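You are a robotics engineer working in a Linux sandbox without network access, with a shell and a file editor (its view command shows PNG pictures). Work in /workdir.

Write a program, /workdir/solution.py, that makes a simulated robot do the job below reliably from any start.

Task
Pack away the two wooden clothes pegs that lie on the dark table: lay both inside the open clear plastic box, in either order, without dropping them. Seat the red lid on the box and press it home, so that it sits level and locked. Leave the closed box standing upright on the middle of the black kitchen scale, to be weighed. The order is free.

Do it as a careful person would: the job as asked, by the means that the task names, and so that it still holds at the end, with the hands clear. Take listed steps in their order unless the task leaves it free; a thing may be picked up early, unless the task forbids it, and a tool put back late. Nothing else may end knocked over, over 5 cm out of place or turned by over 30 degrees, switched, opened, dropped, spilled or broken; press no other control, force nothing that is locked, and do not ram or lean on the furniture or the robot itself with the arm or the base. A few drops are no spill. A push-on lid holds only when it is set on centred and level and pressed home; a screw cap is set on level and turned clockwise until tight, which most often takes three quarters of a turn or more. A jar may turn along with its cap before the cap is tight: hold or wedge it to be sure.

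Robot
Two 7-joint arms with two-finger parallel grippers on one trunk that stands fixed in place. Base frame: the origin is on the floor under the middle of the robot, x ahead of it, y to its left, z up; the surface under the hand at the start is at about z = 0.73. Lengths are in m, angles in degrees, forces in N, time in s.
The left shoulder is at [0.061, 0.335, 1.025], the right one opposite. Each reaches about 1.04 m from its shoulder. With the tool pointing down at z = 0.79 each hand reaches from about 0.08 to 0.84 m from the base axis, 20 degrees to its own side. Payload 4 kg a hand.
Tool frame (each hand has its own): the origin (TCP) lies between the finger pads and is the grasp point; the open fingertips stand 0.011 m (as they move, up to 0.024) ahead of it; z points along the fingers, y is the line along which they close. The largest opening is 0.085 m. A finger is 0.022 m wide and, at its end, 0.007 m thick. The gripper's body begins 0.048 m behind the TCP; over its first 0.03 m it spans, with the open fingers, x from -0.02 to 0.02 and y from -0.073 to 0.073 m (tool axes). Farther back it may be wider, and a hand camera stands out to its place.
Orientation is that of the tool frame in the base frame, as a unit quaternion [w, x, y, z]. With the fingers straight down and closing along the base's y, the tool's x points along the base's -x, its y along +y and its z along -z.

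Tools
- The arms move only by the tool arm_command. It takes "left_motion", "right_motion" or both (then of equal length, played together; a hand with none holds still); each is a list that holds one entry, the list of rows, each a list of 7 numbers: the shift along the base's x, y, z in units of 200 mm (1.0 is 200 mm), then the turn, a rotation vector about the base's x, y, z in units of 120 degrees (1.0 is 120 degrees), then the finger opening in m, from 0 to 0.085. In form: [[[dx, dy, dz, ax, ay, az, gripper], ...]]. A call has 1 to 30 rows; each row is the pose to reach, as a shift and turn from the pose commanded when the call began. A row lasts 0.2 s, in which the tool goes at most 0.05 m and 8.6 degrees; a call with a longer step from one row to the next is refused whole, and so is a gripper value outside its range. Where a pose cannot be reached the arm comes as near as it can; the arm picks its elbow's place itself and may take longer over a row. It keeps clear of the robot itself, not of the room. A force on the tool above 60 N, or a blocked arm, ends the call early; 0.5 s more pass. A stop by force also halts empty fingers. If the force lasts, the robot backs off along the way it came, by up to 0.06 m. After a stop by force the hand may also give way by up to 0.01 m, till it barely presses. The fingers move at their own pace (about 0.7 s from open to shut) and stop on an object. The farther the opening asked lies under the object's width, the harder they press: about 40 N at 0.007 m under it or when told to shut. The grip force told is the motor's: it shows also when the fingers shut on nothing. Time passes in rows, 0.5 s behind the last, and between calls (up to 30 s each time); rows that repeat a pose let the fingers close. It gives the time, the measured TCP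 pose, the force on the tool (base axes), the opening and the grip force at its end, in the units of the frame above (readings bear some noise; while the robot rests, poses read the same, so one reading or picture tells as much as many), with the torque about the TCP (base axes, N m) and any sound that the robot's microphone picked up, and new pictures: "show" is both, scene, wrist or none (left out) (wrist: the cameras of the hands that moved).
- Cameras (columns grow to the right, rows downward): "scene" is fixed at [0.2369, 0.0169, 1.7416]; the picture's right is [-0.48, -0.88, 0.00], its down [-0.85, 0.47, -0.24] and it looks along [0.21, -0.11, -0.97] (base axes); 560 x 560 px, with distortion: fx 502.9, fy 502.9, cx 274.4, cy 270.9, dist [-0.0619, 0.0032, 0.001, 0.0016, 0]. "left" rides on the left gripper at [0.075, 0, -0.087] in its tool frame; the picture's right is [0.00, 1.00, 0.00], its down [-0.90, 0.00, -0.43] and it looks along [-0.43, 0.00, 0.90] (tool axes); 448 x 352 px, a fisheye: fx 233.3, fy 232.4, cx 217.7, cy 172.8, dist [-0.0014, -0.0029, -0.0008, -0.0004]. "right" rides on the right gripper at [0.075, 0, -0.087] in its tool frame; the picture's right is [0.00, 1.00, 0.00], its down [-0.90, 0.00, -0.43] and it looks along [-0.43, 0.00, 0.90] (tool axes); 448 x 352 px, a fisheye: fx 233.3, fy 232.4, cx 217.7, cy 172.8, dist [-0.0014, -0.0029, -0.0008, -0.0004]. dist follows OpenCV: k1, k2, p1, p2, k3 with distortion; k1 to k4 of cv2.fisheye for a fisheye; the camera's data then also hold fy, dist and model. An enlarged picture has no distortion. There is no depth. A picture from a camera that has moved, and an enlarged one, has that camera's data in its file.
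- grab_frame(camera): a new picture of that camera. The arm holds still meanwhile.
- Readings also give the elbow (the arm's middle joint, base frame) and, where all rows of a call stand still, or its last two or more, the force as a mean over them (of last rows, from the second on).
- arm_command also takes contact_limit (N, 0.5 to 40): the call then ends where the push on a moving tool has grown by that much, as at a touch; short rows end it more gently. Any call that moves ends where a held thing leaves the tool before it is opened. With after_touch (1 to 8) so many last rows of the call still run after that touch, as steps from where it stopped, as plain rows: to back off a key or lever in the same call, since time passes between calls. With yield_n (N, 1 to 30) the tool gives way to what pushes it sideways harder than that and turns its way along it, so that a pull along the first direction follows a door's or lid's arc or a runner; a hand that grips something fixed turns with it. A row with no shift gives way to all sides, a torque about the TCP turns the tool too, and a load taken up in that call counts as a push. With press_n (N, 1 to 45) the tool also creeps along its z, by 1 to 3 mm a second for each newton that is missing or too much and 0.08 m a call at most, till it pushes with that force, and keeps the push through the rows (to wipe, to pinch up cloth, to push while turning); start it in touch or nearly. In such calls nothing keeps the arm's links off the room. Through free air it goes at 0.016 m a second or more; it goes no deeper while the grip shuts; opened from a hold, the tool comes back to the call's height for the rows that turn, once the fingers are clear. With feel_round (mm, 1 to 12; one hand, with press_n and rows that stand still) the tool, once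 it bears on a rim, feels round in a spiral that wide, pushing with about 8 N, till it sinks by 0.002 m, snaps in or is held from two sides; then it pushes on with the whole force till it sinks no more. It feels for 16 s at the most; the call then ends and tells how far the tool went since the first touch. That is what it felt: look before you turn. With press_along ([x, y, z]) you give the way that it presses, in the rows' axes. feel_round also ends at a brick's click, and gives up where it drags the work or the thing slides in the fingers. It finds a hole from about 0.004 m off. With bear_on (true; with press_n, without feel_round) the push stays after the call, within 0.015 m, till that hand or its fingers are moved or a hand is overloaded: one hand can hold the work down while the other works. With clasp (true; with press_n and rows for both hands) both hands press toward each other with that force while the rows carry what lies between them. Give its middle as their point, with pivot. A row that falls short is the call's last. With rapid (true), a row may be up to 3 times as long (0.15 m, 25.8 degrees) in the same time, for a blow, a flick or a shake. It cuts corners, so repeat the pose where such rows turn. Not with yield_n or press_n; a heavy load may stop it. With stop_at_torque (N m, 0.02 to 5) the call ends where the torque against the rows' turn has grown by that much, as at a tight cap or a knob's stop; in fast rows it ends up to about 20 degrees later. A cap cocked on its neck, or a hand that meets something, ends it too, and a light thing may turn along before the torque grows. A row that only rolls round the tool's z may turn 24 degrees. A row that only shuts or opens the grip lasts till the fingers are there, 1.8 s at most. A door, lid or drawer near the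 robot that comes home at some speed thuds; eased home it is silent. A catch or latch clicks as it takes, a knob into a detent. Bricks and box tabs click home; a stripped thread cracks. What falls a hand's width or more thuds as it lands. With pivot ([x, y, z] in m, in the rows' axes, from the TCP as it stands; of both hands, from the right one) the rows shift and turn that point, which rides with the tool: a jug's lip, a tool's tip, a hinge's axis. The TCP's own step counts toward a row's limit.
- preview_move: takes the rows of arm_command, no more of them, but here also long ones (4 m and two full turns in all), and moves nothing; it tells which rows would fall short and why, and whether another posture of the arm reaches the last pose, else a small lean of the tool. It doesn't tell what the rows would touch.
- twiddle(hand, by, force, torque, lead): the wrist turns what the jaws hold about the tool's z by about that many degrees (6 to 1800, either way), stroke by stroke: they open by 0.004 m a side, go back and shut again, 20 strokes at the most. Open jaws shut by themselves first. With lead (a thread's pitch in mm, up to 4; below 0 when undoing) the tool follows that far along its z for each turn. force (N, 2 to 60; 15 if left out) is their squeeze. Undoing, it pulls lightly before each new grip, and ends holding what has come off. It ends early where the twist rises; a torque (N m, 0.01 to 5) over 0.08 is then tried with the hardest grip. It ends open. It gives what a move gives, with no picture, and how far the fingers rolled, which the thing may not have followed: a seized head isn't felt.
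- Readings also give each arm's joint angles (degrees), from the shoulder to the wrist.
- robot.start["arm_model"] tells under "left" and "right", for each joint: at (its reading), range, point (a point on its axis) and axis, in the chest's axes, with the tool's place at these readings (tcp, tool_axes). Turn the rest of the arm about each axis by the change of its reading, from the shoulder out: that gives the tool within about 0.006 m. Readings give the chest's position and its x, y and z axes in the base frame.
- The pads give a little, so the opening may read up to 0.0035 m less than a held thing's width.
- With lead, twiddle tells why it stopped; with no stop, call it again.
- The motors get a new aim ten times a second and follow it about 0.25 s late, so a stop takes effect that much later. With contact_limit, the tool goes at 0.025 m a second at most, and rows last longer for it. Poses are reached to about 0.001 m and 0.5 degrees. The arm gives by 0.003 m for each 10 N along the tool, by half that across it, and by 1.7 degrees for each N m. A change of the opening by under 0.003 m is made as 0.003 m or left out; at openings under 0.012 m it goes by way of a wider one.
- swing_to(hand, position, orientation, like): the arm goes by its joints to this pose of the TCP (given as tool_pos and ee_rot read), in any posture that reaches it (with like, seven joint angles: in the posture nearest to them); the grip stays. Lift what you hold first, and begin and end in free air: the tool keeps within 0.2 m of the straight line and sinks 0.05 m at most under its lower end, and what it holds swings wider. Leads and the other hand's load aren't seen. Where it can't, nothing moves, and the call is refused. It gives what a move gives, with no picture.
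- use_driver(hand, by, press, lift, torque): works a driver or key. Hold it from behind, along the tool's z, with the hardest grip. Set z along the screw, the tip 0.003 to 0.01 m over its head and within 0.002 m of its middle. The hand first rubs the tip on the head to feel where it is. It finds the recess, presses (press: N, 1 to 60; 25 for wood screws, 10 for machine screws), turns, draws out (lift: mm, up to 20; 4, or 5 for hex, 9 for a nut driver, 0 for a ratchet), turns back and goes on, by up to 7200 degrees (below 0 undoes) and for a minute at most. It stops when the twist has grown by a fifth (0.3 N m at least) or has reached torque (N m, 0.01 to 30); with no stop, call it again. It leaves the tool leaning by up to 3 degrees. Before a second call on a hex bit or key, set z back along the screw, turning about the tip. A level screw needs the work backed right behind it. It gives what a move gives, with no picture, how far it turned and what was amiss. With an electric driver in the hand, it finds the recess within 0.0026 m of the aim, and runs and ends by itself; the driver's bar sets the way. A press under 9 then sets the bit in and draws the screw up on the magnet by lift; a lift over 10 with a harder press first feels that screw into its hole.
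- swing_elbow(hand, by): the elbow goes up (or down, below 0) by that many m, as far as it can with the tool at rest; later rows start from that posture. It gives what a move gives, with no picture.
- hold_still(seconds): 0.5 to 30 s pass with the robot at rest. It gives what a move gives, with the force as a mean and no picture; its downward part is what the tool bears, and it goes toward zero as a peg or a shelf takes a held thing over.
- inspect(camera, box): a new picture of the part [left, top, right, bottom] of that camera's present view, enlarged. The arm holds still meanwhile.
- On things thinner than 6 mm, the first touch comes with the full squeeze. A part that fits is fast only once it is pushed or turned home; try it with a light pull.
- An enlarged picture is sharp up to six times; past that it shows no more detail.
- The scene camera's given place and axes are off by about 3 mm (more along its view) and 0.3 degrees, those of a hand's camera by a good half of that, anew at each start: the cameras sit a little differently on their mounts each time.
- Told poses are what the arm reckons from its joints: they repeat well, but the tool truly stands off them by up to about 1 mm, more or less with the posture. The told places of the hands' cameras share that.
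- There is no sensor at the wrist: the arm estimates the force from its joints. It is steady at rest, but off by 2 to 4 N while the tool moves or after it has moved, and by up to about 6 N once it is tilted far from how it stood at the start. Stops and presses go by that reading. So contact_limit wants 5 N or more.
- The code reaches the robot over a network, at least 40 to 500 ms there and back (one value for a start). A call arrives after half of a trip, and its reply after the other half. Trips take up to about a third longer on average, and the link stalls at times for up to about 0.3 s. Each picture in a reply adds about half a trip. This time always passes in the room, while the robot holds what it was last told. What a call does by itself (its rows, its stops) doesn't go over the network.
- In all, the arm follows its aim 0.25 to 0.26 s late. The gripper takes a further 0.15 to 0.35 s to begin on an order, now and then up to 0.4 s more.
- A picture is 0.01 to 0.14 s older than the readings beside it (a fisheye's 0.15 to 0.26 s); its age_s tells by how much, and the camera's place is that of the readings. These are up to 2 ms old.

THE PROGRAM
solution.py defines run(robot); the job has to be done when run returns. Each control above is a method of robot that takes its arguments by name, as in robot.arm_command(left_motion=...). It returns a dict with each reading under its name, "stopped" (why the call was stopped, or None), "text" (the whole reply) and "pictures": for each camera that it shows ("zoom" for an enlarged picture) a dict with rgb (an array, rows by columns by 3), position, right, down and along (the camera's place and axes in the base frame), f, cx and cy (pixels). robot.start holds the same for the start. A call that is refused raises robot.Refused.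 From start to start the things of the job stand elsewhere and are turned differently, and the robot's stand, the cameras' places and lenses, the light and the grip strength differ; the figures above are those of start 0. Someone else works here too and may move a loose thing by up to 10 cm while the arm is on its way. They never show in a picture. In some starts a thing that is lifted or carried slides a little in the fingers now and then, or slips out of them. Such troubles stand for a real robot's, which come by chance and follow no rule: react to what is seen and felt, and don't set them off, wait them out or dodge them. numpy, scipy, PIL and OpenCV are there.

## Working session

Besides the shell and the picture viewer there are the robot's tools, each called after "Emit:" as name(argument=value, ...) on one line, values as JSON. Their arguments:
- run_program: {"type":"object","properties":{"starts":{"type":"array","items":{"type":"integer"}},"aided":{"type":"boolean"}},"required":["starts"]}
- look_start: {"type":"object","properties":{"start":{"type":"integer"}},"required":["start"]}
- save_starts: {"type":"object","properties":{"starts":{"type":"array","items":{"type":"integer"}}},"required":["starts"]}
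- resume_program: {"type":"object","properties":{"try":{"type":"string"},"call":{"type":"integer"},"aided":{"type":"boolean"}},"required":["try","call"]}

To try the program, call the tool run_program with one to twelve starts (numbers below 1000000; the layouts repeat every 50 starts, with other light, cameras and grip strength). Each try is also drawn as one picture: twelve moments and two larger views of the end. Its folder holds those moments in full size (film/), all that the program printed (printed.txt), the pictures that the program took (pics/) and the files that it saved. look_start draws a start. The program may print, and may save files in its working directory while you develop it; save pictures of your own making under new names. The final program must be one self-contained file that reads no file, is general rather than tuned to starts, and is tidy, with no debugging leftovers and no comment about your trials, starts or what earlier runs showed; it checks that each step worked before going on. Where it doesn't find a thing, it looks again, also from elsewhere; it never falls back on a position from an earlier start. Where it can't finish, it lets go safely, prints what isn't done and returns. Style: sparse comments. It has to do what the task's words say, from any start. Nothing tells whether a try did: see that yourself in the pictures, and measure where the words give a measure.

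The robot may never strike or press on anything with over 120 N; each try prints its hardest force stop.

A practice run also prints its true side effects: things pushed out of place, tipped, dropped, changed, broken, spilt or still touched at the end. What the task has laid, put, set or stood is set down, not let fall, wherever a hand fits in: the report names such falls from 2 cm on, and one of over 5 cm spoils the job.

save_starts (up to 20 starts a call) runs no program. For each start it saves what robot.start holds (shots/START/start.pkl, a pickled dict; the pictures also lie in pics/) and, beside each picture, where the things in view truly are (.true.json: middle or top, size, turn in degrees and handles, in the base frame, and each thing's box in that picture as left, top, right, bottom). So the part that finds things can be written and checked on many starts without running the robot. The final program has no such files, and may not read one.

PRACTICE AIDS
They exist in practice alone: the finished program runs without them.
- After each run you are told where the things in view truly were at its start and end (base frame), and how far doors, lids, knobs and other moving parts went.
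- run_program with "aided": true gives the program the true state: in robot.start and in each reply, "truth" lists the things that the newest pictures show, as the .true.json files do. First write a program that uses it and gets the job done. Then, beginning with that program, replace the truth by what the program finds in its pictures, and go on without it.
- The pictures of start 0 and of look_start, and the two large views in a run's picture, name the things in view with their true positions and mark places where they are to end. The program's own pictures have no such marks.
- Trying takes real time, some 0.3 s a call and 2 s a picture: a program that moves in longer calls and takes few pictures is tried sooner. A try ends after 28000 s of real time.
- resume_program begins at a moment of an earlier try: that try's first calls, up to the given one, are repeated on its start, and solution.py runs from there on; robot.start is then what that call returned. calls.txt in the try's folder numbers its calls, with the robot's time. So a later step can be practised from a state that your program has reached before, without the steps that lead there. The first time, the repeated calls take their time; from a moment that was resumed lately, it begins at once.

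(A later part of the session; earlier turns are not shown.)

```bash
cd /workdir/dev && ls && cat build.sh && wc -l vision.py motion.py job.py debug.py && cat vision.py
```

```text
base.py
brief.py
build.sh
cal.py
cal2.py
cl.py
core.py
debug.py
e1.py
ed.py
errs.py
ev.py
job.py
lg.sh
lv.py
m.png
m0.png
m18.png
m27.png
m36.png
m45.png
m9.png
mont.py
motion.py
o1.py
o2.py
p0.txt
p1.txt
plan_test.py
s3.py
slides.py
summ.py
summ2.py
t.py
t2.py
t3.py
vision.py
x1.py
#!/bin/bash
cd /workdir/dev && cat vision.py motion.py job.py > core.py && cat core.py "$@" > ../solution.py && python3 -m pyflakes core.py 2>/dev/null; python3 -c "import core"
  380 vision.py
  148 motion.py
  498 job.py
   79 debug.py
 1105 total
"""Puts two clothes pegs into the clear box, closes it and leaves it on the scale."""
from collections import namedtuple
from contextlib import suppress
from itertools import product

import cv2
import numpy as np
from scipy.ndimage import distance_transform_edt
from scipy.spatial.transform import Rotation

TABLE = 0.73
UP = np.array([0.0, 0.0, 1.0])
WORK_MIDDLE = np.array([0.66, -0.04, TABLE])
WORK_HALF = (0.5, 0.62)

SCALE_HEIGHT = 0.018
PAN_AHEAD = 0.018
BOX_HEIGHT = 0.061
PEG_LENGTH = 0.072
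PEG_AREA = 0.00085

Pose = namedtuple("Pose", "pos rot")
Found = namedtuple("Found", "pos rot quality")
# An edge runs round a rounded rectangle; profile lists its (inset, height) corners,
# and sign is 1 where the channel is higher inside, -1 outside, 0 either way.
Edge = namedtuple("Edge", "half radius profile channel sign ahead count")

BOX = [Edge((0.081, 0.045), 0.026, [(0, 0.059), (0, 0.061)], "light", 1, 0, 120),
       Edge((0.0759, 0.0398), 0.021, [(0, 0.060)], "light", -1, 0, 90)]
LID = [Edge((0.0843, 0.0487), 0.030, [(0.001, 0), (0, 0.0137), (0.0002, 0.017)], "red", 1, 0, 120)]
PEG = [Edge((0.036, 0.008), 0.001, [(0, 0.010)], "wood", 1, 0, 12)]
SCALE = [Edge((0.110, 0.085), 0.020, [(0, 0.018)], "light", 0, 0, 70),
         Edge((0.110, 0.085), 0.020, [(0, 0.018)], "warm", -1, 0, 50),
         Edge((0.0125, 0.0305), 0.001, [(0, 0.018)], "light", 1, -0.086, 60),
         Edge((0.0035, 0.0205), 0.002, [(0, 0.018)], "light", 1, 0.090, 24)]


def unit(v):
    return v / (np.linalg.norm(v, axis=-1, keepdims=True) + 1e-12)


def turn(degrees, axis="z"):
    return Rotation.from_euler(axis, degrees, degrees=True)


def wrap(degrees, period=360.0):
    return (degrees + period / 2) % period - period / 2


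def bearing(v):
    return float(np.degrees(np.arctan2(v[1], v[0])))


def yaw_of(thing):
    return bearing(thing.rot.apply([1, 0, 0]))


def tilt_of(thing):
    return float(np.degrees(np.arccos(np.clip(thing.rot.apply(UP)[2], -1, 1))))


def gap(a, b):
    return float(np.hypot(a[0] - b[0], a[1] - b[1]))


def at_height(pos, z):
    return np.array([pos[0], pos[1], z])


def to_world(pose, local):
    return pose.pos + pose.rot.apply(local)


def to_local(pose, world):
    return pose.rot.inv().apply(np.asarray(world) - pose.pos)


def compose(outer, inner):
    return Pose(to_world(outer, inner.pos), outer.rot * inner.rot)


def relative(outer, pose):
    return Pose(to_local(outer, pose.pos), outer.rot.inv() * pose.rot)


def raised(pose, by):
    return Pose(pose.pos + by * UP, pose.rot)


class View:
    """A picture with its camera model, and the fingers that stand in it."""

    def __init__(self, picture, tool=None, opening=0.0):
        self.picture = picture
        self.rgb = np.asarray(picture["rgb"], np.float32)
        self.eye = np.array(picture["position"], float)
        self.axes = np.array([picture["right"], picture["down"], picture["along"]], float)
        self.f = picture["f"]
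        self.tool, self.opening = tool, opening

    def project(self, points):
        p = self.picture
        x, y, z = np.moveaxis((np.asarray(points) - self.eye) @ self.axes.T, -1, 0)
        k = p.get("dist")
        if p.get("model") == "fisheye":
            r = np.hypot(x, y) + 1e-12
            t = np.arctan2(r, z)
            s = np.minimum(t, 1.3) ** 2
            gain = t * (1 + s * (k[0] + s * (k[1] + s * (k[2] + s * k[3])))) / r
            a, b = x * gain, y * gain
        else:
            a, b = (np.clip(c / np.maximum(z, 1e-3), -3, 3) for c in (x, y))
            if k is not None and len(k) >= 5:
                s = np.minimum(a * a + b * b, 2.0)
                gain = 1 + s * (k[0] + s * (k[1] + s * k[4]))
                a, b = (a * gain + 2 * k[2] * a * b + k[3] * (s + 2 * a * a),
                        b * gain + k[2] * (s + 2 * b * b) + 2 * k[3] * a * b)
        return np.stack([p["cx"] + self.f * a, p["cy"] + p.get("fy", self.f) * b], -1)

    def sees(self, points):
        points = np.asarray(points, float)
        pixel = self.project(points)
        rows, cols = self.rgb.shape[:2]
        ok = np.all((pixel > 2) & (pixel < [cols - 3, rows - 3]), -1)
        ok &= unit(points - self.eye) @ self.axes[2] > 0.53
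        return ok if self.tool is None else ok & ~self.behind_fingers(points)

    def behind_fingers(self, points):
        eye = to_local(self.tool, self.eye)
        ray = (points - self.eye) @ self.tool.rot.as_matrix()
        inner, tip = self.opening / 2 - 0.003, finger_reach(self.opening)
        hidden = np.zeros(points.shape[:-1], bool)
        for x in (0.021, 0.0135, 0.006, 0.0, -0.006, -0.012):
            t = (x - eye[0]) / np.minimum(ray[..., 0], -1e-9)
            y, back = np.abs(eye[1] + t * ray[..., 1]), tip - eye[2] - t * ray[..., 2]
            pad = (x < 0.02) & (back > -0.002) & (y > inner) & (y < inner + 0.014 + 0.35 * back)
            link = (back > 0.035) & (y < 0.08) & ((y > inner) | (back > tip + 0.058))
            hidden |= (t < 1) & (pad | link)
        return hidden

    def sample(self, image, pixels):
        pixels = pixels.astype(np.float32)
        return cv2.remap(image, pixels[..., 0], pixels[..., 1], cv2.INTER_LINEAR,
                         borderMode=cv2.BORDER_REPLICATE)

    def plan(self, middle, half, z, cell):
        """The picture laid on a level plane: rows run along x, columns along y."""
        xs, ys = (middle[i] + np.arange(-half[i], half[i], cell) for i in (0, 1))
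        grid = np.stack(np.broadcast_arrays(xs[:, None], ys[None], z), -1)
        blur = 0.4 * cell * self.f / np.linalg.norm(at_height(middle, z) - self.eye)
        image = cv2.GaussianBlur(self.rgb, (0, 0), max(blur, 0.3))
        return grid, self.sample(image, self.project(grid)), self.sees(grid)


def finger_reach(opening):
    return float(np.interp(opening, [0, 0.02, 0.04, 0.06, 0.085], [0.0238, 0.0237, 0.022, 0.0185, 0.011]))


def disc(size):
    return cv2.getStructuringElement(cv2.MORPH_ELLIPSE, (int(size) | 1,) * 2)


def channel(rgb, name):
    r, g, b = np.moveaxis(rgb, -1, 0)
    if name == "red":
        return np.maximum(r - 1.35 * g, 0)
    if name == "wood":
        return np.maximum(np.minimum(r - 1.2 * b, 2.5 * (g - 1.05 * b)), 0)
    if name == "warm":
        return 150 * (r - b) / (r + b + 20)
    return (g + b) / 2


def outline(edge):
    """Evenly spread points and outward normals of an edge, in its thing's frame."""
    angles = np.radians([q * 90 + a for q in range(4) for a in np.linspace(0, 90, 10)] + [360])
    corners = np.array([s for s in ((1, 1), (-1, 1), (-1, -1), (1, -1)) for _ in range(10)] + [(1, 1)])
    points = corners * (np.array(edge.half) - edge.radius) + edge.radius * np.c_[np.cos(angles), np.sin(angles)]
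    way = np.r_[0, np.cumsum(np.linalg.norm(np.diff(points, axis=0), axis=1))]
    stops = (np.arange(edge.count) + 0.5) / edge.count * way[-1]
    x, y, a = (np.interp(stops, way, v) for v in (points[:, 0], points[:, 1], angles))
    return np.c_[x + edge.ahead, y, 0 * x], np.c_[np.cos(a), np.sin(a), 0 * a]


def edge_offsets(view, edge, pose, span):
    """For each visible point of an edge: where it is, its sideways direction, how far off it is seen."""
    base, normal = outline(edge)
    options = np.array([base - inset * normal + z * UP for inset, z in edge.profile])
    ray = options - to_local(pose, view.eye)
    outermost = np.argmax(np.arctan2((ray * normal).sum(-1), np.abs(ray[..., 2])), 0)
    points = to_world(pose, options[outermost, np.arange(len(base))])
    along = pose.rot.apply(np.cross(UP, normal)) * np.sign(-ray[0, 0, 2])
    across = unit(np.cross(points - view.eye, along))
    seen = view.sees(points + 0.002 * across) & view.sees(points - 0.002 * across)
    points, across, along = points[seen], across[seen], along[seen]
    if not len(points):
        return points, across, np.zeros(0), np.zeros(0, bool)
    pixel = np.linalg.norm(points - view.eye, axis=1).mean() / view.f
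    steps = np.linspace(-1, 1, 41) * max(span, 3 * pixel)
    step = steps[1] - steps[0]
    lines = points[:, None] + steps[:, None] * across[:, None]
    width = max(0.8 * pixel, step, 0.0004)
    image = channel(cv2.GaussianBlur(view.rgb, (0, 0), width / pixel), edge.channel)
    strips = [view.sample(image, view.project(lines + s * 1.5 * width * along[:, None])) for s in (-1, 0, 1)]
    fall = -np.gradient(sum(strips) / 3, axis=1) * 3 * width / step
    fall = fall * edge.sign if edge.sign else np.abs(fall)
    merit = (fall - np.abs(strips[2] - strips[0])) * np.exp(-(steps / steps[-1]) ** 2)
    peak = (fall[:, 1:-1] >= fall[:, :-2]) & (fall[:, 1:-1] > fall[:, 2:])
    i, j = np.arange(len(points)), 1 + np.argmax(np.where(peak, merit[:, 1:-1], -1e3), 1)
    a, b, c = fall[i, j - 1], fall[i, j], fall[i, j + 1]
    offset = steps[j] + step * np.clip(0.5 * (a - c) / np.minimum(a - 2 * b + c, -1e-6), -1, 1)
    return points, across, offset, peak[i, j - 1] & (merit[i, j] > np.maximum(3.0, 0.4 * b))


def fit(views, shape, pose, spans=(0.010, 0.006, 0.003, 0.003), rise=1e-5, lean=1e-4):
    """Pulls a shape's edges onto the pictures. rise (m) and lean (rad) say how far it may leave its plane."""
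    first = pose
    stiff = np.diag(1 / np.array([1, 1, rise, lean, lean, 10.0]) ** 2)
    quality = 0.0
    for span in spans:
        parts = [edge_offsets(view, edge, pose, span) for view in views for edge in shape]
        points, across, offset, strong = (np.concatenate(p) for p in zip(*parts))
        if strong.sum() < 12:
            return Found(pose.pos, pose.rot, 0.0)
        slope = np.c_[across, np.cross(points - pose.pos, across)]
        gone = np.r_[pose.pos - first.pos, (pose.rot * first.rot.inv()).as_rotvec()]
        change = np.zeros(6)
        for scale in span * np.array([1, 0.5, 0.3, 0.2, 0.15]):
            weight = strong / (1 + ((offset - slope @ change) / scale) ** 2) ** 2 / (0.3 * span) ** 2
            change = np.linalg.solve((slope.T * weight) @ slope + stiff, (slope.T * weight) @ offset - stiff @ gone)
        pose = Pose(pose.pos + change[:3], Rotation.from_rotvec(change[3:]) * pose.rot)
        pixel = min(np.linalg.norm(pose.pos - view.eye) / view.f for view in views)
        hits = strong & (np.abs(offset - slope @ change) < 0.0007 + 0.5 * pixel)
        quality = hits.sum() / max(len(points), 0.6 * sum(edge.count for edge in shape))
    return Found(pose.pos, pose.rot, float(quality))


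def candidates(views, shape, middle, half, floor, count=4, cell=0.0025):
    """Level poses at which the pictures' gradients run like the shape's edges."""
    reach = int(np.hypot(*shape[0].half) / cell) + 2
    half = np.array(half) + reach * cell
    z = floor + np.mean([height for _, height in shape[0].profile])
    fields, cover = [0] * len(shape), 0
    for view in views:
        grid, rgb, seen = view.plan(middle, half, z, cell)
        seen = cv2.erode(seen.astype(np.uint8), np.ones((3, 3)))
        cover = cover + seen
        for n, edge in enumerate(shape):
            fine, broad = (cv2.GaussianBlur(channel(rgb, edge.channel), (0, 0), blur) for blur in (1.0, 5.0))
            dx, dy = np.gradient(fine - broad)
            fall = -(dx + 1j * dy)
            way = fall / (np.abs(fall) + 1e-6)
            fields[n] = fields[n] + np.array([way, way * way]) * seen * np.abs(fall) / (np.abs(fall) + 1.5)
    fields = [f / np.sqrt(np.maximum(cover, 1)) for f in fields]
    fields = [np.array([f[0].real, f[0].imag, f[1].real, f[1].imag], np.float32) for f in fields]
    rows, cols = grid.shape[0] - 2 * reach, grid.shape[1] - 2 * reach
    symmetric = not any(edge.ahead for edge in shape)
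    best, best_yaw = -1e9, 0
    for yaw in range(0, 180 if symmetric else 360, 4):
        score = 0
        for edge, field in zip(shape, fields):
            points, normals = (turn(yaw).apply(v[::3]) for v in outline(edge))
            for (i, j), (c, s, _) in zip(np.rint(points[:, :2] / cell).astype(int) + reach, normals):
                mix = np.float32([edge.sign * c, edge.sign * s, c * c - s * s, 2 * c * s])
                patch = field[:, i:i + rows:2, j:j + cols:2]
                score = score + np.einsum("k,kij->ij", mix * (0.5 if edge.sign else 1), patch)
        best_yaw, best = np.where(score > best, yaw, best_yaw), np.maximum(score, best)
    poses = []
    for _ in range(count):
        i, j = np.unravel_index(np.argmax(best), best.shape)
        poses.append(Pose(at_height(grid[2 * i + reach, 2 * j + reach], floor), turn(best_yaw[i, j])))
        best[max(i - 4, 0):i + 5, max(j - 4, 0):j + 5] = -1e9
    return poses


def red_share(views, pose, z):
    """How much of the area within a box-sized rim looks red."""
    spots = to_world(pose, [(x, y, z) for x in np.linspace(-0.065, 0.065, 9) for y in np.linspace(-0.04, 0.04, 7)])
    colours = np.concatenate([v.sample(v.rgb, v.project(spots[None]))[0][v.sees(spots)] for v in views])
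    return float(np.mean(is_red(colours))) if len(colours) else 0.0


def is_red(rgb):
    r, g, b = np.moveaxis(rgb, -1, 0)
    return (r > 1.5 * g + 15) & (r - g > 2.2 * (g - b))


def search(views, shape, floor=TABLE, near=None, radius=0.13):
    """The best level fit of a shape, near a pose or anywhere on the table."""
    if near is None:
        poses = candidates(views, shape, WORK_MIDDLE, WORK_HALF, floor)
    else:
        poses = [Pose(at_height(near.pos, floor), turn(yaw_of(near)))]
        poses += candidates(views, shape, near.pos, (radius, radius), floor)
    fits = [fit([view], shape, pose) for pose in poses for view in views
            if shape is SCALE or (red_share(views, pose, shape[0].profile[-1][1]) > 0.4) == (shape is LID)]
    return max(fits, key=lambda found: found.quality, default=Found(*poses[0], 0.0))


def find_pegs(view, middle=WORK_MIDDLE, half=WORK_HALF, floor=TABLE, cell=0.0015):
    """Wood-coloured bars of a peg's size, the likeliest first."""
    grid, rgb, seen = view.plan(middle, half, floor + 0.006, cell)
    r, g, b = np.moveaxis(rgb, -1, 0)
    wood = channel(rgb, "wood")
    wood = cv2.morphologyEx(cv2.GaussianBlur(wood, (0, 0), 0.0007 / cell), cv2.MORPH_CLOSE, disc(0.008 / cell))
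    wood = cv2.morphologyEx(wood, cv2.MORPH_TOPHAT, disc(0.03 / cell)) * seen
    pegs = []
    for level in (14, 20, 28, 40, 55):
        count, labels, stats, _ = cv2.connectedComponentsWithStats((wood > level).astype(np.uint8))
        for n in np.flatnonzero(np.abs(stats[:, 4] * cell ** 2 - 0.0011) < 0.0008):
            blob = labels == n
            points = grid[blob]
            axis = np.linalg.svd(points - points.mean(0), full_matrices=False)[2][0]
            frame = Pose(points.mean(0), turn(bearing(axis)))
            low, high = np.percentile(to_local(frame, points), [0.2, 99.8], axis=0)
            length, width = (high - low)[:2] + cell
            peak = np.percentile(wood[blob], 85)
            red, green, blue = rgb[blob & (r - b >= np.median((r - b)[blob]))].mean(0)
            hue = (green - blue) / max(red - blue, 1)
            misfit = [(length - PEG_LENGTH) / 0.014, (width - 0.015) / 0.009, (hue - 0.55) / 0.22,
                      (level / peak - 0.4) / 0.4, max(0, 45 - peak) / 25]
            pegs.append(Found(at_height(to_world(frame, (low + high) / 2), floor), frame.rot,
                              float(np.exp(-np.sum(np.square(misfit))))))
    return distinct(pegs)


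def distinct(things, apart=0.02):
    kept = []
    for thing in sorted(things, key=lambda t: -t.quality):
        if thing.quality > 0.05 and all(gap(thing.pos, other.pos) > apart for other in kept):
            kept.append(thing)
    return kept


def box_load(view, box, cell=0.001):
    """How many pegs' worth of wood shows on the box's floor, and toward which side it lies."""
    grid, rgb, seen = view.plan(box.pos, (0.08, 0.08), box.pos[2] + 0.012, cell)
    points, wood = grid[seen], channel(rgb, "wood")[seen]
    inside = np.all(np.abs(to_local(box, points)[:, :2]) < (0.07, 0.036), 1)
    points = points[inside & (wood > max(18, 0.4 * np.percentile(wood[inside], 98)))]
    return len(points) * cell ** 2 / PEG_AREA, unit((points - box.pos).sum(0))


def covers(thing, shape, pos, margin=0.0):
    local = (pos - thing.pos) @ thing.rot.as_matrix()
    return np.all(np.abs(local[..., :2]) < np.array(shape[0].half) + margin, -1)


class Clutter:
    """Where other things stand on the table: the places that look light from every side, unlike glare."""
    CELL = 0.003

    def __init__(self, views, known):
        contrast = np.inf
        for view in views:
            self.grid, rgb, seen = view.plan(WORK_MIDDLE, WORK_HALF, TABLE + 0.01, self.CELL)
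            light = rgb[..., 1:].max(-1)
            usual = np.percentile(light[seen], 35)
            table = cv2.medianBlur(np.where(seen, light, usual).astype(np.uint8), int(0.2 / self.CELL) | 1)
            light = cv2.morphologyEx(light, cv2.MORPH_CLOSE, disc(0.03 / self.CELL)) / np.clip(table, 1, 1.4 * usual)
            for (thing, shape), share in product(known, (0, 1)):
                drop = thing.pos[2] + share * shape[0].profile[-1][1] - view.eye[2]
                ray = self.grid - view.eye
                seen &= ~covers(thing, shape, view.eye + ray * drop / ray[..., 2:], 0.01)
            contrast = np.minimum(contrast, np.where(seen, light, np.inf))
        self.contrast = contrast = np.nan_to_num(contrast, posinf=0)
        blobs = cv2.morphologyEx((contrast > 1.35).astype(np.uint8), cv2.MORPH_OPEN, disc(0.012 / self.CELL))
        self.labels = labels = cv2.connectedComponents(blobs)[1]
        taken = blobs * np.isin(labels, labels[contrast > 1.8])
        flat = cv2.morphologyEx(taken, cv2.MORPH_OPEN, disc(0.11 / self.CELL))
        tall = taken > cv2.dilate(flat, disc(0.06 / self.CELL))
        self.rooms = [distance_transform_edt(~area, self.CELL) - distance_transform_edt(area, self.CELL)
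                      for area in (taken > 0, tall)]

    def room(self, points):
        """How far points keep off the things; broad ones are taken to be flat, the others to be tall."""
        cells = np.rint((points - self.grid[0, 0])[..., :2] / self.CELL).astype(int)
        i, j = np.moveaxis(np.clip(cells, 0, np.array(self.grid.shape[:2]) - 1), -1, 0)
        height = points[..., 2] - TABLE
        return np.minimum(*(np.maximum(room[i, j], height - top) for room, top in zip(self.rooms, (0.02, 0.17))))
```

```bash
cd /workdir/dev && cat motion.py
```

```text
OPEN = 0.085
HAND_LENGTH = 0.31
ARM_SPAN = (0.27, 0.726)
TRAVEL = TABLE + 0.2
EASY_POSTURE = [0, 10, 0, 105, 0, 70, 0]


class Setback(Exception):
    """A step did not work out."""


def hand_turn(yaw, pitch=0.0, roll=0.0):
    """Fingers down and camera toward yaw; pitch leans the fingers toward the camera's side."""
    return Rotation.from_euler("ZYX", [yaw, -pitch, 180 + roll], degrees=True)


class Arm:
    def __init__(self, robot, name, side):
        self.robot, self.name, self.side = robot, name, side
        self.shoulder = np.array([0.061, 0.335 * side, 1.025])
        self.rest = Pose(np.array([0.35, 0.04 + 0.47 * side, 1.05]), hand_turn(0))
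        self.reply = robot.start
        self.grip = min(self.width, OPEN)
        self.camera_shift = np.zeros(3)
        self.taken_at = None
        self.heard_snap = False

    def read(self, what):
        return np.array(self.reply[f"{self.name}_{what}"], float)

    @property
    def pose(self):
        return Pose(self.read("tool_pos"), Rotation.from_quat(np.roll(self.read("ee_rot"), -1)))

    @property
    def width(self):
        return float(self.read("width"))

    def view(self):
        self.reply = self.robot.hold_still(seconds=0.5)
        view = View(self.robot.grab_frame(camera=self.name)["pictures"][self.name], self.pose, self.width)
        view.eye += self.pose.rot.apply(self.camera_shift)
        return view

    def wrist(self, pose):
        return to_world(pose, [0, 0, -HAND_LENGTH]) - self.shoulder

    def strain(self, pose):
        """How awkward a pose is for this arm; infinite where it is out of reach."""
        wrist = self.wrist(pose)
        span, twist = np.linalg.norm(wrist), abs(wrap(yaw_of(pose) - bearing(wrist)))
        if not ARM_SPAN[0] < span < ARM_SPAN[1] or twist > 135 or wrist[0] < 0.15:
            return np.inf
        across = max(0, -self.side * pose.pos[1] - 0.05)
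        stretch = np.interp(span, [ARM_SPAN[0], 0.35, 0.68, 0.708, ARM_SPAN[1]], [0.8, 0, 0, 0.7, 6])
        return (twist / 135) ** 2 + stretch + across / 0.08

    def within_reach(self, pose):
        wrist = self.wrist(pose)
        excess = np.hypot(*wrist[:2]) - np.sqrt((ARM_SPAN[1] + 0.002) ** 2 - wrist[2] ** 2)
        return Pose(pose.pos - max(excess, 0) * unit(at_height(wrist, 0)), pose.rot)

    def path(self, poses, step):
        """Closely spaced poses, turning the way that keeps the last joint within its range."""
        def numbers(pose, wound=0.0):
            yaw, pitch, roll = pose.rot.as_euler("ZYX", degrees=True)
            middle = bearing(self.wrist(pose)) + wound
            return np.r_[pose.pos, middle + wrap(yaw - middle), -pitch, wrap(roll - 180)]

        stops = [numbers(self.pose, -0.4 * self.side * self.read("joint angles")[6])] + [numbers(p) for p in poses]
        path = []
        for a, b in zip(stops, stops[1:]):
            count = max(np.linalg.norm((b - a)[:3]) / step, np.abs(b - a)[3:].sum() / min(7.5, 1000 * step))
            path += [Pose(v[:3], hand_turn(*v[3:])) for v in np.linspace(a, b, int(count) + 2)[1:]]
        return path

    def command(self, poses, **options):
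        start = self.pose
        rows = [np.r_[(pose.pos - start.pos) / 0.2, (pose.rot * start.rot.inv()).as_rotvec(degrees=True) / 120,
                      self.grip].tolist() for pose in poses]
        self.reply = self.robot.arm_command(**{f"{self.name}_motion": [rows]}, **options)
        self.heard_snap |= any(line.startswith("heard") and ("snap" in line or "click" in line)
                               for line in self.reply["text"].splitlines())
        if self.taken_at and self.width < 0.003:
            self.taken_at = None
            raise Setback(f"the {self.name} hand is empty")
        return self.reply["stopped"]

    def move(self, *poses, step=0.04, **options):
        """Goes through the poses. With a contact limit it tells whether a touch ended the move."""
        path = self.path(poses, step)
        while path:
            part, path = path[:22], path[22:]
            stopped = self.command(part, **options)
            if stopped and "contact_limit" in options:
                return True
            if stopped or np.linalg.norm(self.pose.pos - part[-1].pos) > 0.008:
                raise Setback(stopped or f"the {self.name} hand fell short of its aim")
        return False

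    def feel(self, pose, step, limit):
        """Goes slowly toward a pose and tells whether something is in the way; a touch counts once it repeats."""
        for _ in range(6):
            before = self.pose.pos
            if not self.move(pose, step=step, contact_limit=limit):
                return False
            if (self.pose.pos - before) @ unit(pose.pos - before) < 0.0007:
                break
            step = min(step, 0.0015)
        return True

    def creep(self, pose, step=0.005):
        if self.feel(pose, step, 8) and np.linalg.norm(self.pose.pos - pose.pos) > 0.002:
            raise Setback(f"the {self.name} hand met something")

    def touch_down(self, pose):
        """Lowers the hand until it bears on something; tells how far above the pose that was."""
        early = self.pose.pos[2] > pose.pos[2] + 0.014 and self.feel(raised(pose, 0.008), 0.003, 6)
        if not early and not self.feel(raised(pose, -0.01), 0.0012, 5):
            raise Setback(f"the {self.name} hand found nothing to bear on")
        return self.pose.pos[2] - pose.pos[2]

    def grab(self):
        self.grip, self.taken_at = 0.0, self.pose
        self.command([self.pose] * 3)

    def let_go(self, clearance=0.02):
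        self.grip, self.taken_at = float(np.clip(self.width + clearance, 0.016, OPEN)), None
        self.command([raised(self.pose, 0.0015)] * 3)
        self.rise(0.07)

    def rise(self, by):
        self.command(self.path([self.within_reach(raised(self.pose, by))], 0.02))

    def travel(self, pose, height=TRAVEL):
        """Up, across and down."""
        ends = [raised(end, max(0, height - end.pos[2])) for end in (self.pose, pose)]
        self.move(*map(self.within_reach, ends + [pose]))

    def park(self):
        if np.linalg.norm(self.pose.pos - self.rest.pos) > 0.02:
            self.travel(self.rest)
        if np.abs(self.read("joint angles") - EASY_POSTURE).max() > 55:
            with suppress(self.robot.Refused):
                self.reply = self.robot.swing_to(hand=self.name, position=self.rest.pos.tolist(), like=EASY_POSTURE,
                                                 orientation=np.roll(self.rest.rot.as_quat(), 1).tolist())
```

```bash
cd /workdir/dev && sed -n 1,420p job.py
```

```text
PEG_COUNT = 2
PEG_SLANT = 48
PEG_SPOTS = (-0.018, 0.018)
LID_SEAT = 0.052
HOVER = 0.11
SURE = 0.6
CENTRED = 0.015
MAX_STEPS = 40
MAX_SETBACKS = 12

# hold is the hand's pose in the thing's frame, goal is where the thing is to go.
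Plan = namedtuple("Plan", "cost arm hold opening goal direct", defaults=(None, False))


def facing(thing, former):
    """Of a symmetric thing's two poses, the one nearer to its former pose."""
    flipped = abs(wrap(yaw_of(thing) - yaw_of(former))) > 90
    return thing._replace(rot=thing.rot * turn(180 * flipped))


def best(things):
    return max(things, key=lambda thing: thing.quality)


def hand_points(opening):
    """Points on the fingers, their links, the camera and the wrist, in the tool frame."""
    half, tip = opening / 2, finger_reach(opening)
    slices = [(tip - 0.004, 0.011, half + 0.007), (0, 0.011, half + 0.013), (-0.02, 0.015, half + 0.027),
              (-0.04, 0.02, 0.05 + 0.55 * half), (-0.06, 0.02, 0.06 + 0.3 * half), (-0.08, 0.02, 0.065)]
    points = [(a * x, b * y, z) for z, x, y in slices for a in (-1, 1) for b in (-1, -0.75, 0.75, 1)]
    points += [(x, y, z) for x in (0.035, 0.055, 0.075, 0.095) for y in (-0.017, 0.017) for z in (-0.075, -0.1)]
    points += [turn(a).apply([0.045, 0, -z]) for a in range(0, 360, 45) for z in (0.11, 0.15, 0.2, 0.25)]
    return np.array(points)


def sweep(shape, thing, plan):
    """Points of the hand and of its load, at the grasp and at stages of the way to the goal."""
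    points = to_world(plan.hold, hand_points(plan.opening))
    if plan.goal is None:
        return to_world(thing, points)[None]
    points = np.vstack([points, outline(shape[0])[0]])
    spin = (plan.goal.rot * thing.rot.inv()).as_rotvec()
    return np.array([to_world(Pose(thing.pos + share * (plan.goal.pos - thing.pos) + 0.04 * (0 < share < 1) * UP,
                                   Rotation.from_rotvec(share * spin) * thing.rot), points)
                     for share in (0, 0.1, 0.2, 0.35, 0.5, 0.65, 0.8, 1)])


def rim_hold(shape, outward, flip, pitch):
    """The hand astride the rim of the box or the lid, leaning with the box's tapered wall."""
    inset, height, lean = (0.0025, BOX_HEIGHT, 6.5) if shape is BOX else (0.0057, 0.0375, 0)
    half = shape[0].half[outward % 180 // 90]
    return Pose(turn(outward).apply([half - inset, 0, height]), turn(outward) * turn(lean, "y") * hand_turn(flip, pitch))


def peg_hold(flip=0, skew=0, pitch=0, shift=0.0):
    """The hand on a peg, with the lowest corner of the pads just off the table; a skew of 90 takes it by its ends."""
    sin, cos = np.sin(np.radians(pitch)), np.cos(np.radians(pitch))
    reach = finger_reach(PEG_LENGTH if skew == 90 else 0.012)
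    back, height = (reach - 0.011) * sin, 0.002 + reach * cos + 0.011 * sin + 0.004 * sin ** 8
    return Pose([shift, 0, 0] + turn(flip + skew).apply([-back, 0, height]), hand_turn(flip + skew, pitch))


def packing_pose(arm, box, spot):
    """The hand that lays a peg slantwise on the box's floor, the one way its links fit within the rim."""
    return min((compose(compose(box, Pose([spot, 0, 0.005], turn(PEG_SLANT + flip))), peg_hold()) for flip in (0, 180)),
               key=arm.strain)


def beside(seat, hold):
    """Where the lid waits, so that the hand's camera has both it and the box in view."""
    return compose(seat, Pose([0, -0.108 * np.sign(hold.pos[1]), 0.022], turn(0)))


def hooking(side):
    """Lid poses relative to its seat: one long side dips behind the rim, draws the box square and hinges down."""
    hinge = np.array([0, 0.046 * side, 0])
    for out, height, tilt in ((0.005, 0.014, 9), (0.005, 0.0052, 9), (-0.004, 0.0052, 9),
                              (-0.0032, 0.0052, 9), (-0.0032, 0.004, 0)):
        rot = turn(-tilt * side, "x")
        yield Pose(hinge + [0, out * side, height] - rot.apply(hinge), rot)


def close_up(shape):
    """The edges that stay crisp from nearby."""
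    return BOX[:1] if shape is BOX else shape


def sight(view, shape, thing):
    """The pose of a thing that should be about where it was."""
    if shape is PEG:
        pegs = [peg for peg in find_pegs(view, thing.pos, (0.08, 0.08), thing.pos[2], 0.0008) if peg.quality > 0.2]
        found = min(pegs, key=lambda peg: gap(peg.pos, thing.pos), default=None)
    else:
        found = search([view], shape, thing.pos[2], thing, 0.025)
        found = best(fit([view], close_up(shape), guess, rise=0.01, lean=0.1) for guess in (thing, found))
        found = found if found.quality > 0.55 else None
    if found is None or gap(found.pos, thing.pos) > 0.03:
        raise Setback("a thing is not where it was")
    return facing(found, thing)


def sight_level(view, shape, thing):
    """As sight, but level unless the picture clearly says otherwise."""
    found = sight(view, shape, thing)
    if shape is PEG:
        return found
    level = fit([view], close_up(shape), Pose(found.pos, turn(yaw_of(found))), (0.005, 0.003, 0.003), rise=0.01)
    return found if tilt_of(found) > 3 and found.quality > level.quality + 0.1 else level


def sight_resting(view, shape, thing):
    """As sight_level, but at its known height unless the picture clearly says otherwise."""
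    found = sight_level(view, shape, thing)
    resting = tilt_of(found) < 1 and abs(found.pos[2] - thing.pos[2]) < 0.007
    return found._replace(pos=at_height(found.pos, thing.pos[2])) if resting else found


class Job:
    def __init__(self, robot):
        self.robot = robot
        self.arms = [Arm(robot, "left", 1), Arm(robot, "right", -1)]
        self.scene_shift = np.zeros(3)
        self.scene = self.clutter = self.scale = self.box = self.lid = self.lid_home = None
        self.pegs, self.tried = [], []
        self.brought = self.packed = 0
        self.load_side, self.counted = np.zeros(3), True
        self.calibrated = self.covered = self.askew = self.locked = False

    # Seeing

    def outlooks(self):
        """Views of the table: first with the hands parked, then from above its parts."""
        for arm in self.arms:
            arm.park()
        self.scene = View(self.robot.grab_frame(camera="scene")["pictures"]["scene"])
        self.scene.eye += self.scene_shift
        yield self.scene
        for arm, (x, pitch) in product(self.arms, ((0.35, 0), (0.52, 15), (0.72, 30))):
            arm.grip = OPEN
            self.call(arm, Pose(np.array([x, 0.17 * arm.side - 0.04, TABLE + 0.27]), hand_turn(0, pitch)))
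            yield arm.view()

    def survey(self):
        """Finds the things anew, looking from further places as long as one is missing."""
        views = []
        for view in self.outlooks():
            views.append(view)
            missing = self.take_stock(views)
            if not missing:
                return
        raise Setback(f"{missing} is not in sight")

    def take_stock(self, views):
        """Updates where the things are, and names the first one that is needed and missing."""
        scale = search(views, SCALE, near=self.scale)
        if scale.quality < (0.42 if self.scale else SURE):
            return "the scale"
        self.scale = facing(scale, self.scale or scale)
        self.lid = best(self.locate(views, LID, floor) for floor in [TABLE] + [TABLE + LID_SEAT] * bool(self.lid_home))
        if self.lid.quality < SURE:
            return "the lid"
        self.covered = self.lid.pos[2] > TABLE + 0.04
        if self.covered:
            self.box = raised(self.lid, -LID_SEAT)
            return None
        self.locked = self.askew = False
        self.box = self.locate(views, BOX, TABLE)
        if self.box.quality < SURE:
            return "the box"
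        self.pegs = [peg for peg in distinct([peg for view in views for peg in self.pegs_in(view)], 0.025)
                     if peg.quality > 0.35 and not covers(self.box, BOX, peg.pos, -0.008)
                     and not covers(self.lid, LID, peg.pos, 0.005)]
        return "a peg" if self.counted and self.packed < PEG_COUNT and not self.pegs else None

    def locate(self, views, shape, floor):
        """A shape at a height over the table, or as high over the scale."""
        high = search(views, shape, floor + SCALE_HEIGHT, self.pan())
        if high.quality > SURE and covers(self.scale, SCALE, high.pos):
            return high
        low = search(views, shape, floor)
        return high if covers(self.scale, SCALE, low.pos) else low

    def pegs_in(self, view):
        high = find_pegs(view, self.scale.pos, (0.15, 0.15), TABLE + SCALE_HEIGHT)
        return ([peg for peg in find_pegs(view) if not covers(self.scale, SCALE, peg.pos)]
                + [peg for peg in high if covers(self.scale, SCALE, peg.pos)])

    def look_down_on(self, thing, arm, twist=None):
        ahead = bearing(thing.pos - arm.shoulder)
        yaw = ahead + (twist or wrap(yaw_of(thing) + 90 - ahead, 180))
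        arm.grip = OPEN
        self.call(arm, Pose(at_height(thing.pos, TRAVEL) - turn(yaw).apply([0.03, 0, 0]), hand_turn(yaw)))
        return arm.view()

    def known(self):
        return [(self.scale, SCALE), (self.box, BOX), (self.lid, LID)] + [(peg, PEG) for peg in self.pegs]

    def look_around(self, thing):
        """Maps what stands near a thing, from three sides."""
        arm, views = self.nearest_arm(thing), [self.scene]
        ahead, pitch = bearing(thing.pos - arm.shoulder), np.clip(100 * (gap(thing.pos, arm.shoulder) - 0.6), 0, 40)
        arm.grip = OPEN
        for forward, aside in ((-0.03, 0.09), (0.05, -0.02), (-0.03, -0.13)):
            way = turn(ahead).apply([forward - 0.26 * np.tan(np.radians(pitch)), aside * arm.side, 0.26])
            self.call(arm, Pose(at_height(thing.pos, TABLE) + way, hand_turn(ahead, pitch)))
            views.append(arm.view())
        self.clutter = Clutter(views, self.known())

    # Planning

    def pan(self):
        return compose(self.scale, Pose([PAN_AHEAD, 0, SCALE_HEIGHT], turn(0)))

    def centred(self):
        return gap(self.box.pos, self.pan().pos) < CENTRED

    def nearest_arm(self, thing):
        return min(self.arms, key=lambda arm: gap(arm.shoulder, thing.pos))

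    def packers(self):
        return [arm for arm in self.arms
                if all(np.isfinite(arm.strain(packing_pose(arm, self.box, spot))) for spot in PEG_SPOTS)]

    def clash(self, shape, thing, stages):
        """How badly the points of a sweep reach into the other things."""
        depths = [0.008 - self.clutter.room(stages)]
        for other, other_shape in self.known() if shape is PEG else []:
            local = (stages - other.pos) @ other.rot.as_matrix()
            sideways = (other_shape[0].half - np.abs(local[..., :2])).min(-1)
            if gap(other.pos, thing.pos) > 0.02 or other_shape is not PEG:
                depths.append(np.minimum(sideways, other_shape[0].profile[-1][1] - local[..., 2]))
        return 4 * np.sum((np.maximum(np.max(depths, -1) + 0.012, 0) / 0.012) ** 2)

    def cheapest(self, plans, shape, thing):
        """The best plan, counting what it runs into and how often that grasp was made at this place."""
        chosen, least = None, np.inf
        for plan in sorted(plans, key=lambda p: p.cost):
            if plan.cost >= least:
                break
            pose = compose(thing, plan.hold)
            repeats = sum(gap(pose.pos, old.pos) < 0.015 and abs(wrap(yaw_of(pose) - yaw_of(old))) < 10
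                          for old in self.tried)
            cost = plan.cost + repeats + self.clash(shape, thing, sweep(shape, thing, plan))
            if cost < least:
                chosen, least = plan, cost
        if chosen is None:
            raise Setback("no hand reaches there")
        self.tried.append(compose(thing, chosen.hold))
        return chosen

    def rim_plans(self, shape, thing, goal, yaws, sides):
        """Ways to carry the box or the lid by its rim to a goal, or to the goal turned by one of the yaws."""
        pitches = (0, 10, 20, 30, 45) if shape is BOX else (0, 10)
        for arm, outward, flip, pitch, yaw in product(self.arms, sides, (-90, 90), pitches, yaws):
            hold = rim_hold(shape, outward, flip, pitch)
            end = Pose(goal.pos, goal.rot * turn(yaw))
            cost = arm.strain(compose(thing, hold)) + arm.strain(compose(end, hold)) + pitch / 10
            cost += (outward % 180 == 0) + (yaw % 180 > 0) + abs(wrap(yaw_of(end) - yaw_of(thing))) / 180
            yield Plan(cost, arm, hold, 0.038, end)

    def seating_plans(self):
        for plan in self.rim_plans(LID, self.lid, raised(self.box, LID_SEAT), (0, 180), (90, 270)):
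            waiting = beside(plan.goal, plan.hold)
            detour = plan.arm.strain(compose(waiting, plan.hold)) + 6 * gap(waiting.pos, self.lid.pos)
            yield plan._replace(cost=plan.cost + detour)

    def peg_plans(self, peg):
        """Upright grasps across the peg's middle go straight to the box; the others fetch it nearer first."""
        packers = self.packers()
        grips = list(product((0, -15, 15, -30, 30, -45, 45, -60, 60), (0, -0.02, 0.02))) + [(90, 0)]
        for arm, flip, (skew, shift), pitch in product(self.arms, (0, 180), grips, range(0, 66, 5)):
            hold = peg_hold(flip, skew, pitch, shift)
            direct = pitch <= 10 and abs(skew) < 20 and not shift and arm in packers
            cost = arm.strain(compose(peg, hold)) + pitch / 20 + (pitch / 55) ** 8 + 50 * abs(shift) + 2 * (not direct)
            cost += 2 + pitch / 15 if skew == 90 else abs(skew) / 25 + (skew / 55) ** 8
            for room, care in ((0.04, 0), (0.024, 0.5)):
                yield Plan(cost + care, arm, hold, min(room + abs(skew) * 0.0007, OPEN), direct=direct)

    def relay_plans(self, arm, peg, hold):
        """Free places on the table from which the peg can go into the box with an upright hand."""
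        packers = self.packers()
        for x, y in product(np.arange(0.44, 0.78, 0.04), np.arange(-0.32, 0.3, 0.04)):
            spot = np.array([x, y, TABLE])
            goal = Pose(spot, turn(bearing(spot - arm.shoulder) - bearing(peg.pos - arm.shoulder)) * peg.rot)
            free = not any(covers(thing, shape, spot, 0.07) for thing, shape in self.known())
            if free and any(0.35 < gap(spot, packer.shoulder) < 0.68 for packer in packers):
                cost = 4 * gap(spot, peg.pos) + 40 * max(0, 0.12 - self.clutter.room(spot))
                yield Plan(cost + arm.strain(compose(goal, hold)), arm, hold, arm.width + 0.02, goal)

    # Handling

    def call(self, arm, pose):
        """Brings one hand to a pose, with the other one out of its way."""
        for other in self.arms:
            if other is not arm:
                other.park()
        arm.travel(pose)

    def take(self, plan, shape, thing):
        """Grips a thing, looking at it again at each stage of the way down."""
        arm = plan.arm
        arm.grip = plan.opening
        self.call(arm, raised(compose(thing, plan.hold), HOVER))
        thing = sight_resting(arm.view(), shape, thing)
        arm.creep(raised(compose(thing, plan.hold), 0.035))
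        thing = sight_resting(arm.view(), shape, thing)
        pose = compose(thing, plan.hold)
        if gap(pose.pos, arm.pose.pos) > 0.004:
            arm.creep(raised(pose, 0.035))
        if shape is LID:
            if abs(arm.touch_down(raised(pose, -0.002))) > 0.006:
                raise Setback("the fingers did not come down in the lid's recess")
            arm.rise(0.0015)
        else:
            arm.creep(pose, 0.003)
        if gap(sight_resting(arm.view(), shape, thing).pos, thing.pos) > 0.008:
            raise Setback("a thing has moved from under the hand")
        arm.grab()
        return thing

    def recover(self):
        """Puts back what a hand still holds, and lifts the hands."""
        self.counted = not self.brought
        for arm in self.arms:
            with suppress(Setback, self.robot.Refused):
                if arm.taken_at:
                    arm.rise(0.02)
                    height = TABLE + 0.14 if gap(arm.pose.pos, arm.taken_at.pos) > 0.02 else TABLE
                    arm.travel(raised(arm.taken_at, 0.03), height)
                    arm.touch_down(arm.taken_at)
            with suppress(Setback, self.robot.Refused):
                if arm.taken_at:
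                    arm.let_go()
                elif arm.pose.pos[2] < TRAVEL:
                    arm.rise(0.05)

    # The steps

    def calibrate(self):
        """Finds how the cameras truly sit, from looks at the scale with each hand turned both ways."""
        solutions = []
        for arm in self.arms:
            slopes, errors = [], []
            for twist in (-70, 70):
                seen = sight_level(self.look_down_on(self.scale, arm, twist), SCALE, self.scale)
                slopes.append(np.c_[arm.pose.rot.as_matrix(), -np.eye(3, 2)])
                errors.append(self.scale.pos - seen.pos)
            solutions.append(np.linalg.lstsq(np.vstack(slopes), np.concatenate(errors), rcond=None)[0])
        camera_shifts, scale_shifts = np.hsplit(np.array(solutions), [3])
        if gap(*scale_shifts) > 0.005:
            raise Setback("the hands see the scale in different places")
        for arm, shift in zip(self.arms, camera_shifts):
            arm.camera_shift += np.clip(shift, -0.009, 0.009)
        self.scale = self.scale._replace(pos=self.scale.pos + at_height(scale_shifts.mean(0), 0))
        self.scene_shift += self.scale.pos - search([self.scene], SCALE, near=self.scale, radius=0.02).pos
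        self.calibrated = True

    def place_box(self):
        shape, thing, goal = (LID, self.lid, raised(self.pan(), LID_SEAT)) if self.covered else (BOX, self.box, self.pan())
        self.look_around(thing)
        plan = self.cheapest(self.rim_plans(shape, thing, goal, range(0, 360, 90), range(0, 360, 90)), shape, thing)
        arm, over = plan.arm, raised(plan.goal, 0.02)
        self.take(plan, shape, thing)
        pose = compose(over, plan.hold)
        arm.move(Pose(at_height(arm.pose.pos, pose.pos[2]), arm.pose.rot), pose, step=0.02)
        pose = compose(plan.goal, relative(sight_resting(arm.view(), shape, over), arm.pose))
        arm.move(raised(pose, 0.012), step=0.01)
        if arm.touch_down(pose) > 0.009:
            raise Setback("the box came down on something")
        arm.let_go()
        self.counted = not self.brought

    def pack_peg(self):
        self.look_around(self.pegs[0])
        plan = self.cheapest(self.peg_plans(self.pegs[0]), PEG, self.pegs[0])
        arm, peg = plan.arm, self.take(plan, PEG, self.pegs[0])
        if not plan.direct:
            return self.relay_peg(self.cheapest(self.relay_plans(arm, peg, plan.hold), PEG, peg))
        self.brought += 1
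        spot = min(PEG_SPOTS, key=lambda x: self.box.rot.apply([x, 0, 0]) @ self.load_side)
        arm.travel(raised(packing_pose(arm, self.box, spot), 0.075), TABLE + 0.15)
        self.box = sight_resting(arm.view(), BOX, self.box)
        pose = packing_pose(arm, self.box, spot)
        arm.move(raised(pose, 0.068), step=0.01)
        if arm.touch_down(pose) > 0.014:
            raise Setback("the peg did not reach the box's floor")
        arm.let_go(0.005)
        self.count_pegs(arm)

    def relay_peg(self, plan):
        arm, pose = plan.arm, compose(plan.goal, plan.hold)
        arm.move(raised(arm.pose, 0.04), raised(pose, 0.04), step=0.02)
        if arm.touch_down(pose) > 0.008:
            raise Setback("the peg came down on something")
        arm.let_go()

    def count_pegs(self, arm=None):
        view = self.look_down_on(self.box, arm or self.nearest_arm(self.box))
        load, self.load_side = box_load(view, sight_resting(view, BOX, self.box))
        self.packed, self.counted = min(PEG_COUNT, self.brought, int(load + 0.65)), True

    def seat_lid(self):
        self.look_around(self.lid)
        plan = self.cheapest(self.seating_plans(), LID, self.lid)
        arm, lid = plan.arm, self.take(plan, LID, self.lid)
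        self.lid_home = self.lid_home or lid
        for hand in self.arms:
            hand.heard_snap = False
        waiting = beside(plan.goal, plan.hold)
        pose = compose(waiting, plan.hold)
        arm.move(Pose(at_height(arm.pose.pos, pose.pos[2]), arm.pose.rot), pose, step=0.02)
        view = arm.view()
        hold = relative(sight(view, LID, waiting), arm.pose)
        seat = facing(raised(sight_level(view, BOX, self.box), LID_SEAT), plan.goal)
        over = raised(seat, 0.022)
        arm.move(compose(over, hold), step=0.02)
        slid = relative(sight(arm.view(), LID, over), arm.pose)
        if np.linalg.norm(slid.pos - hold.pos) > 0.002 or (slid.rot * hold.rot.inv()).magnitude() > 0.03:
```

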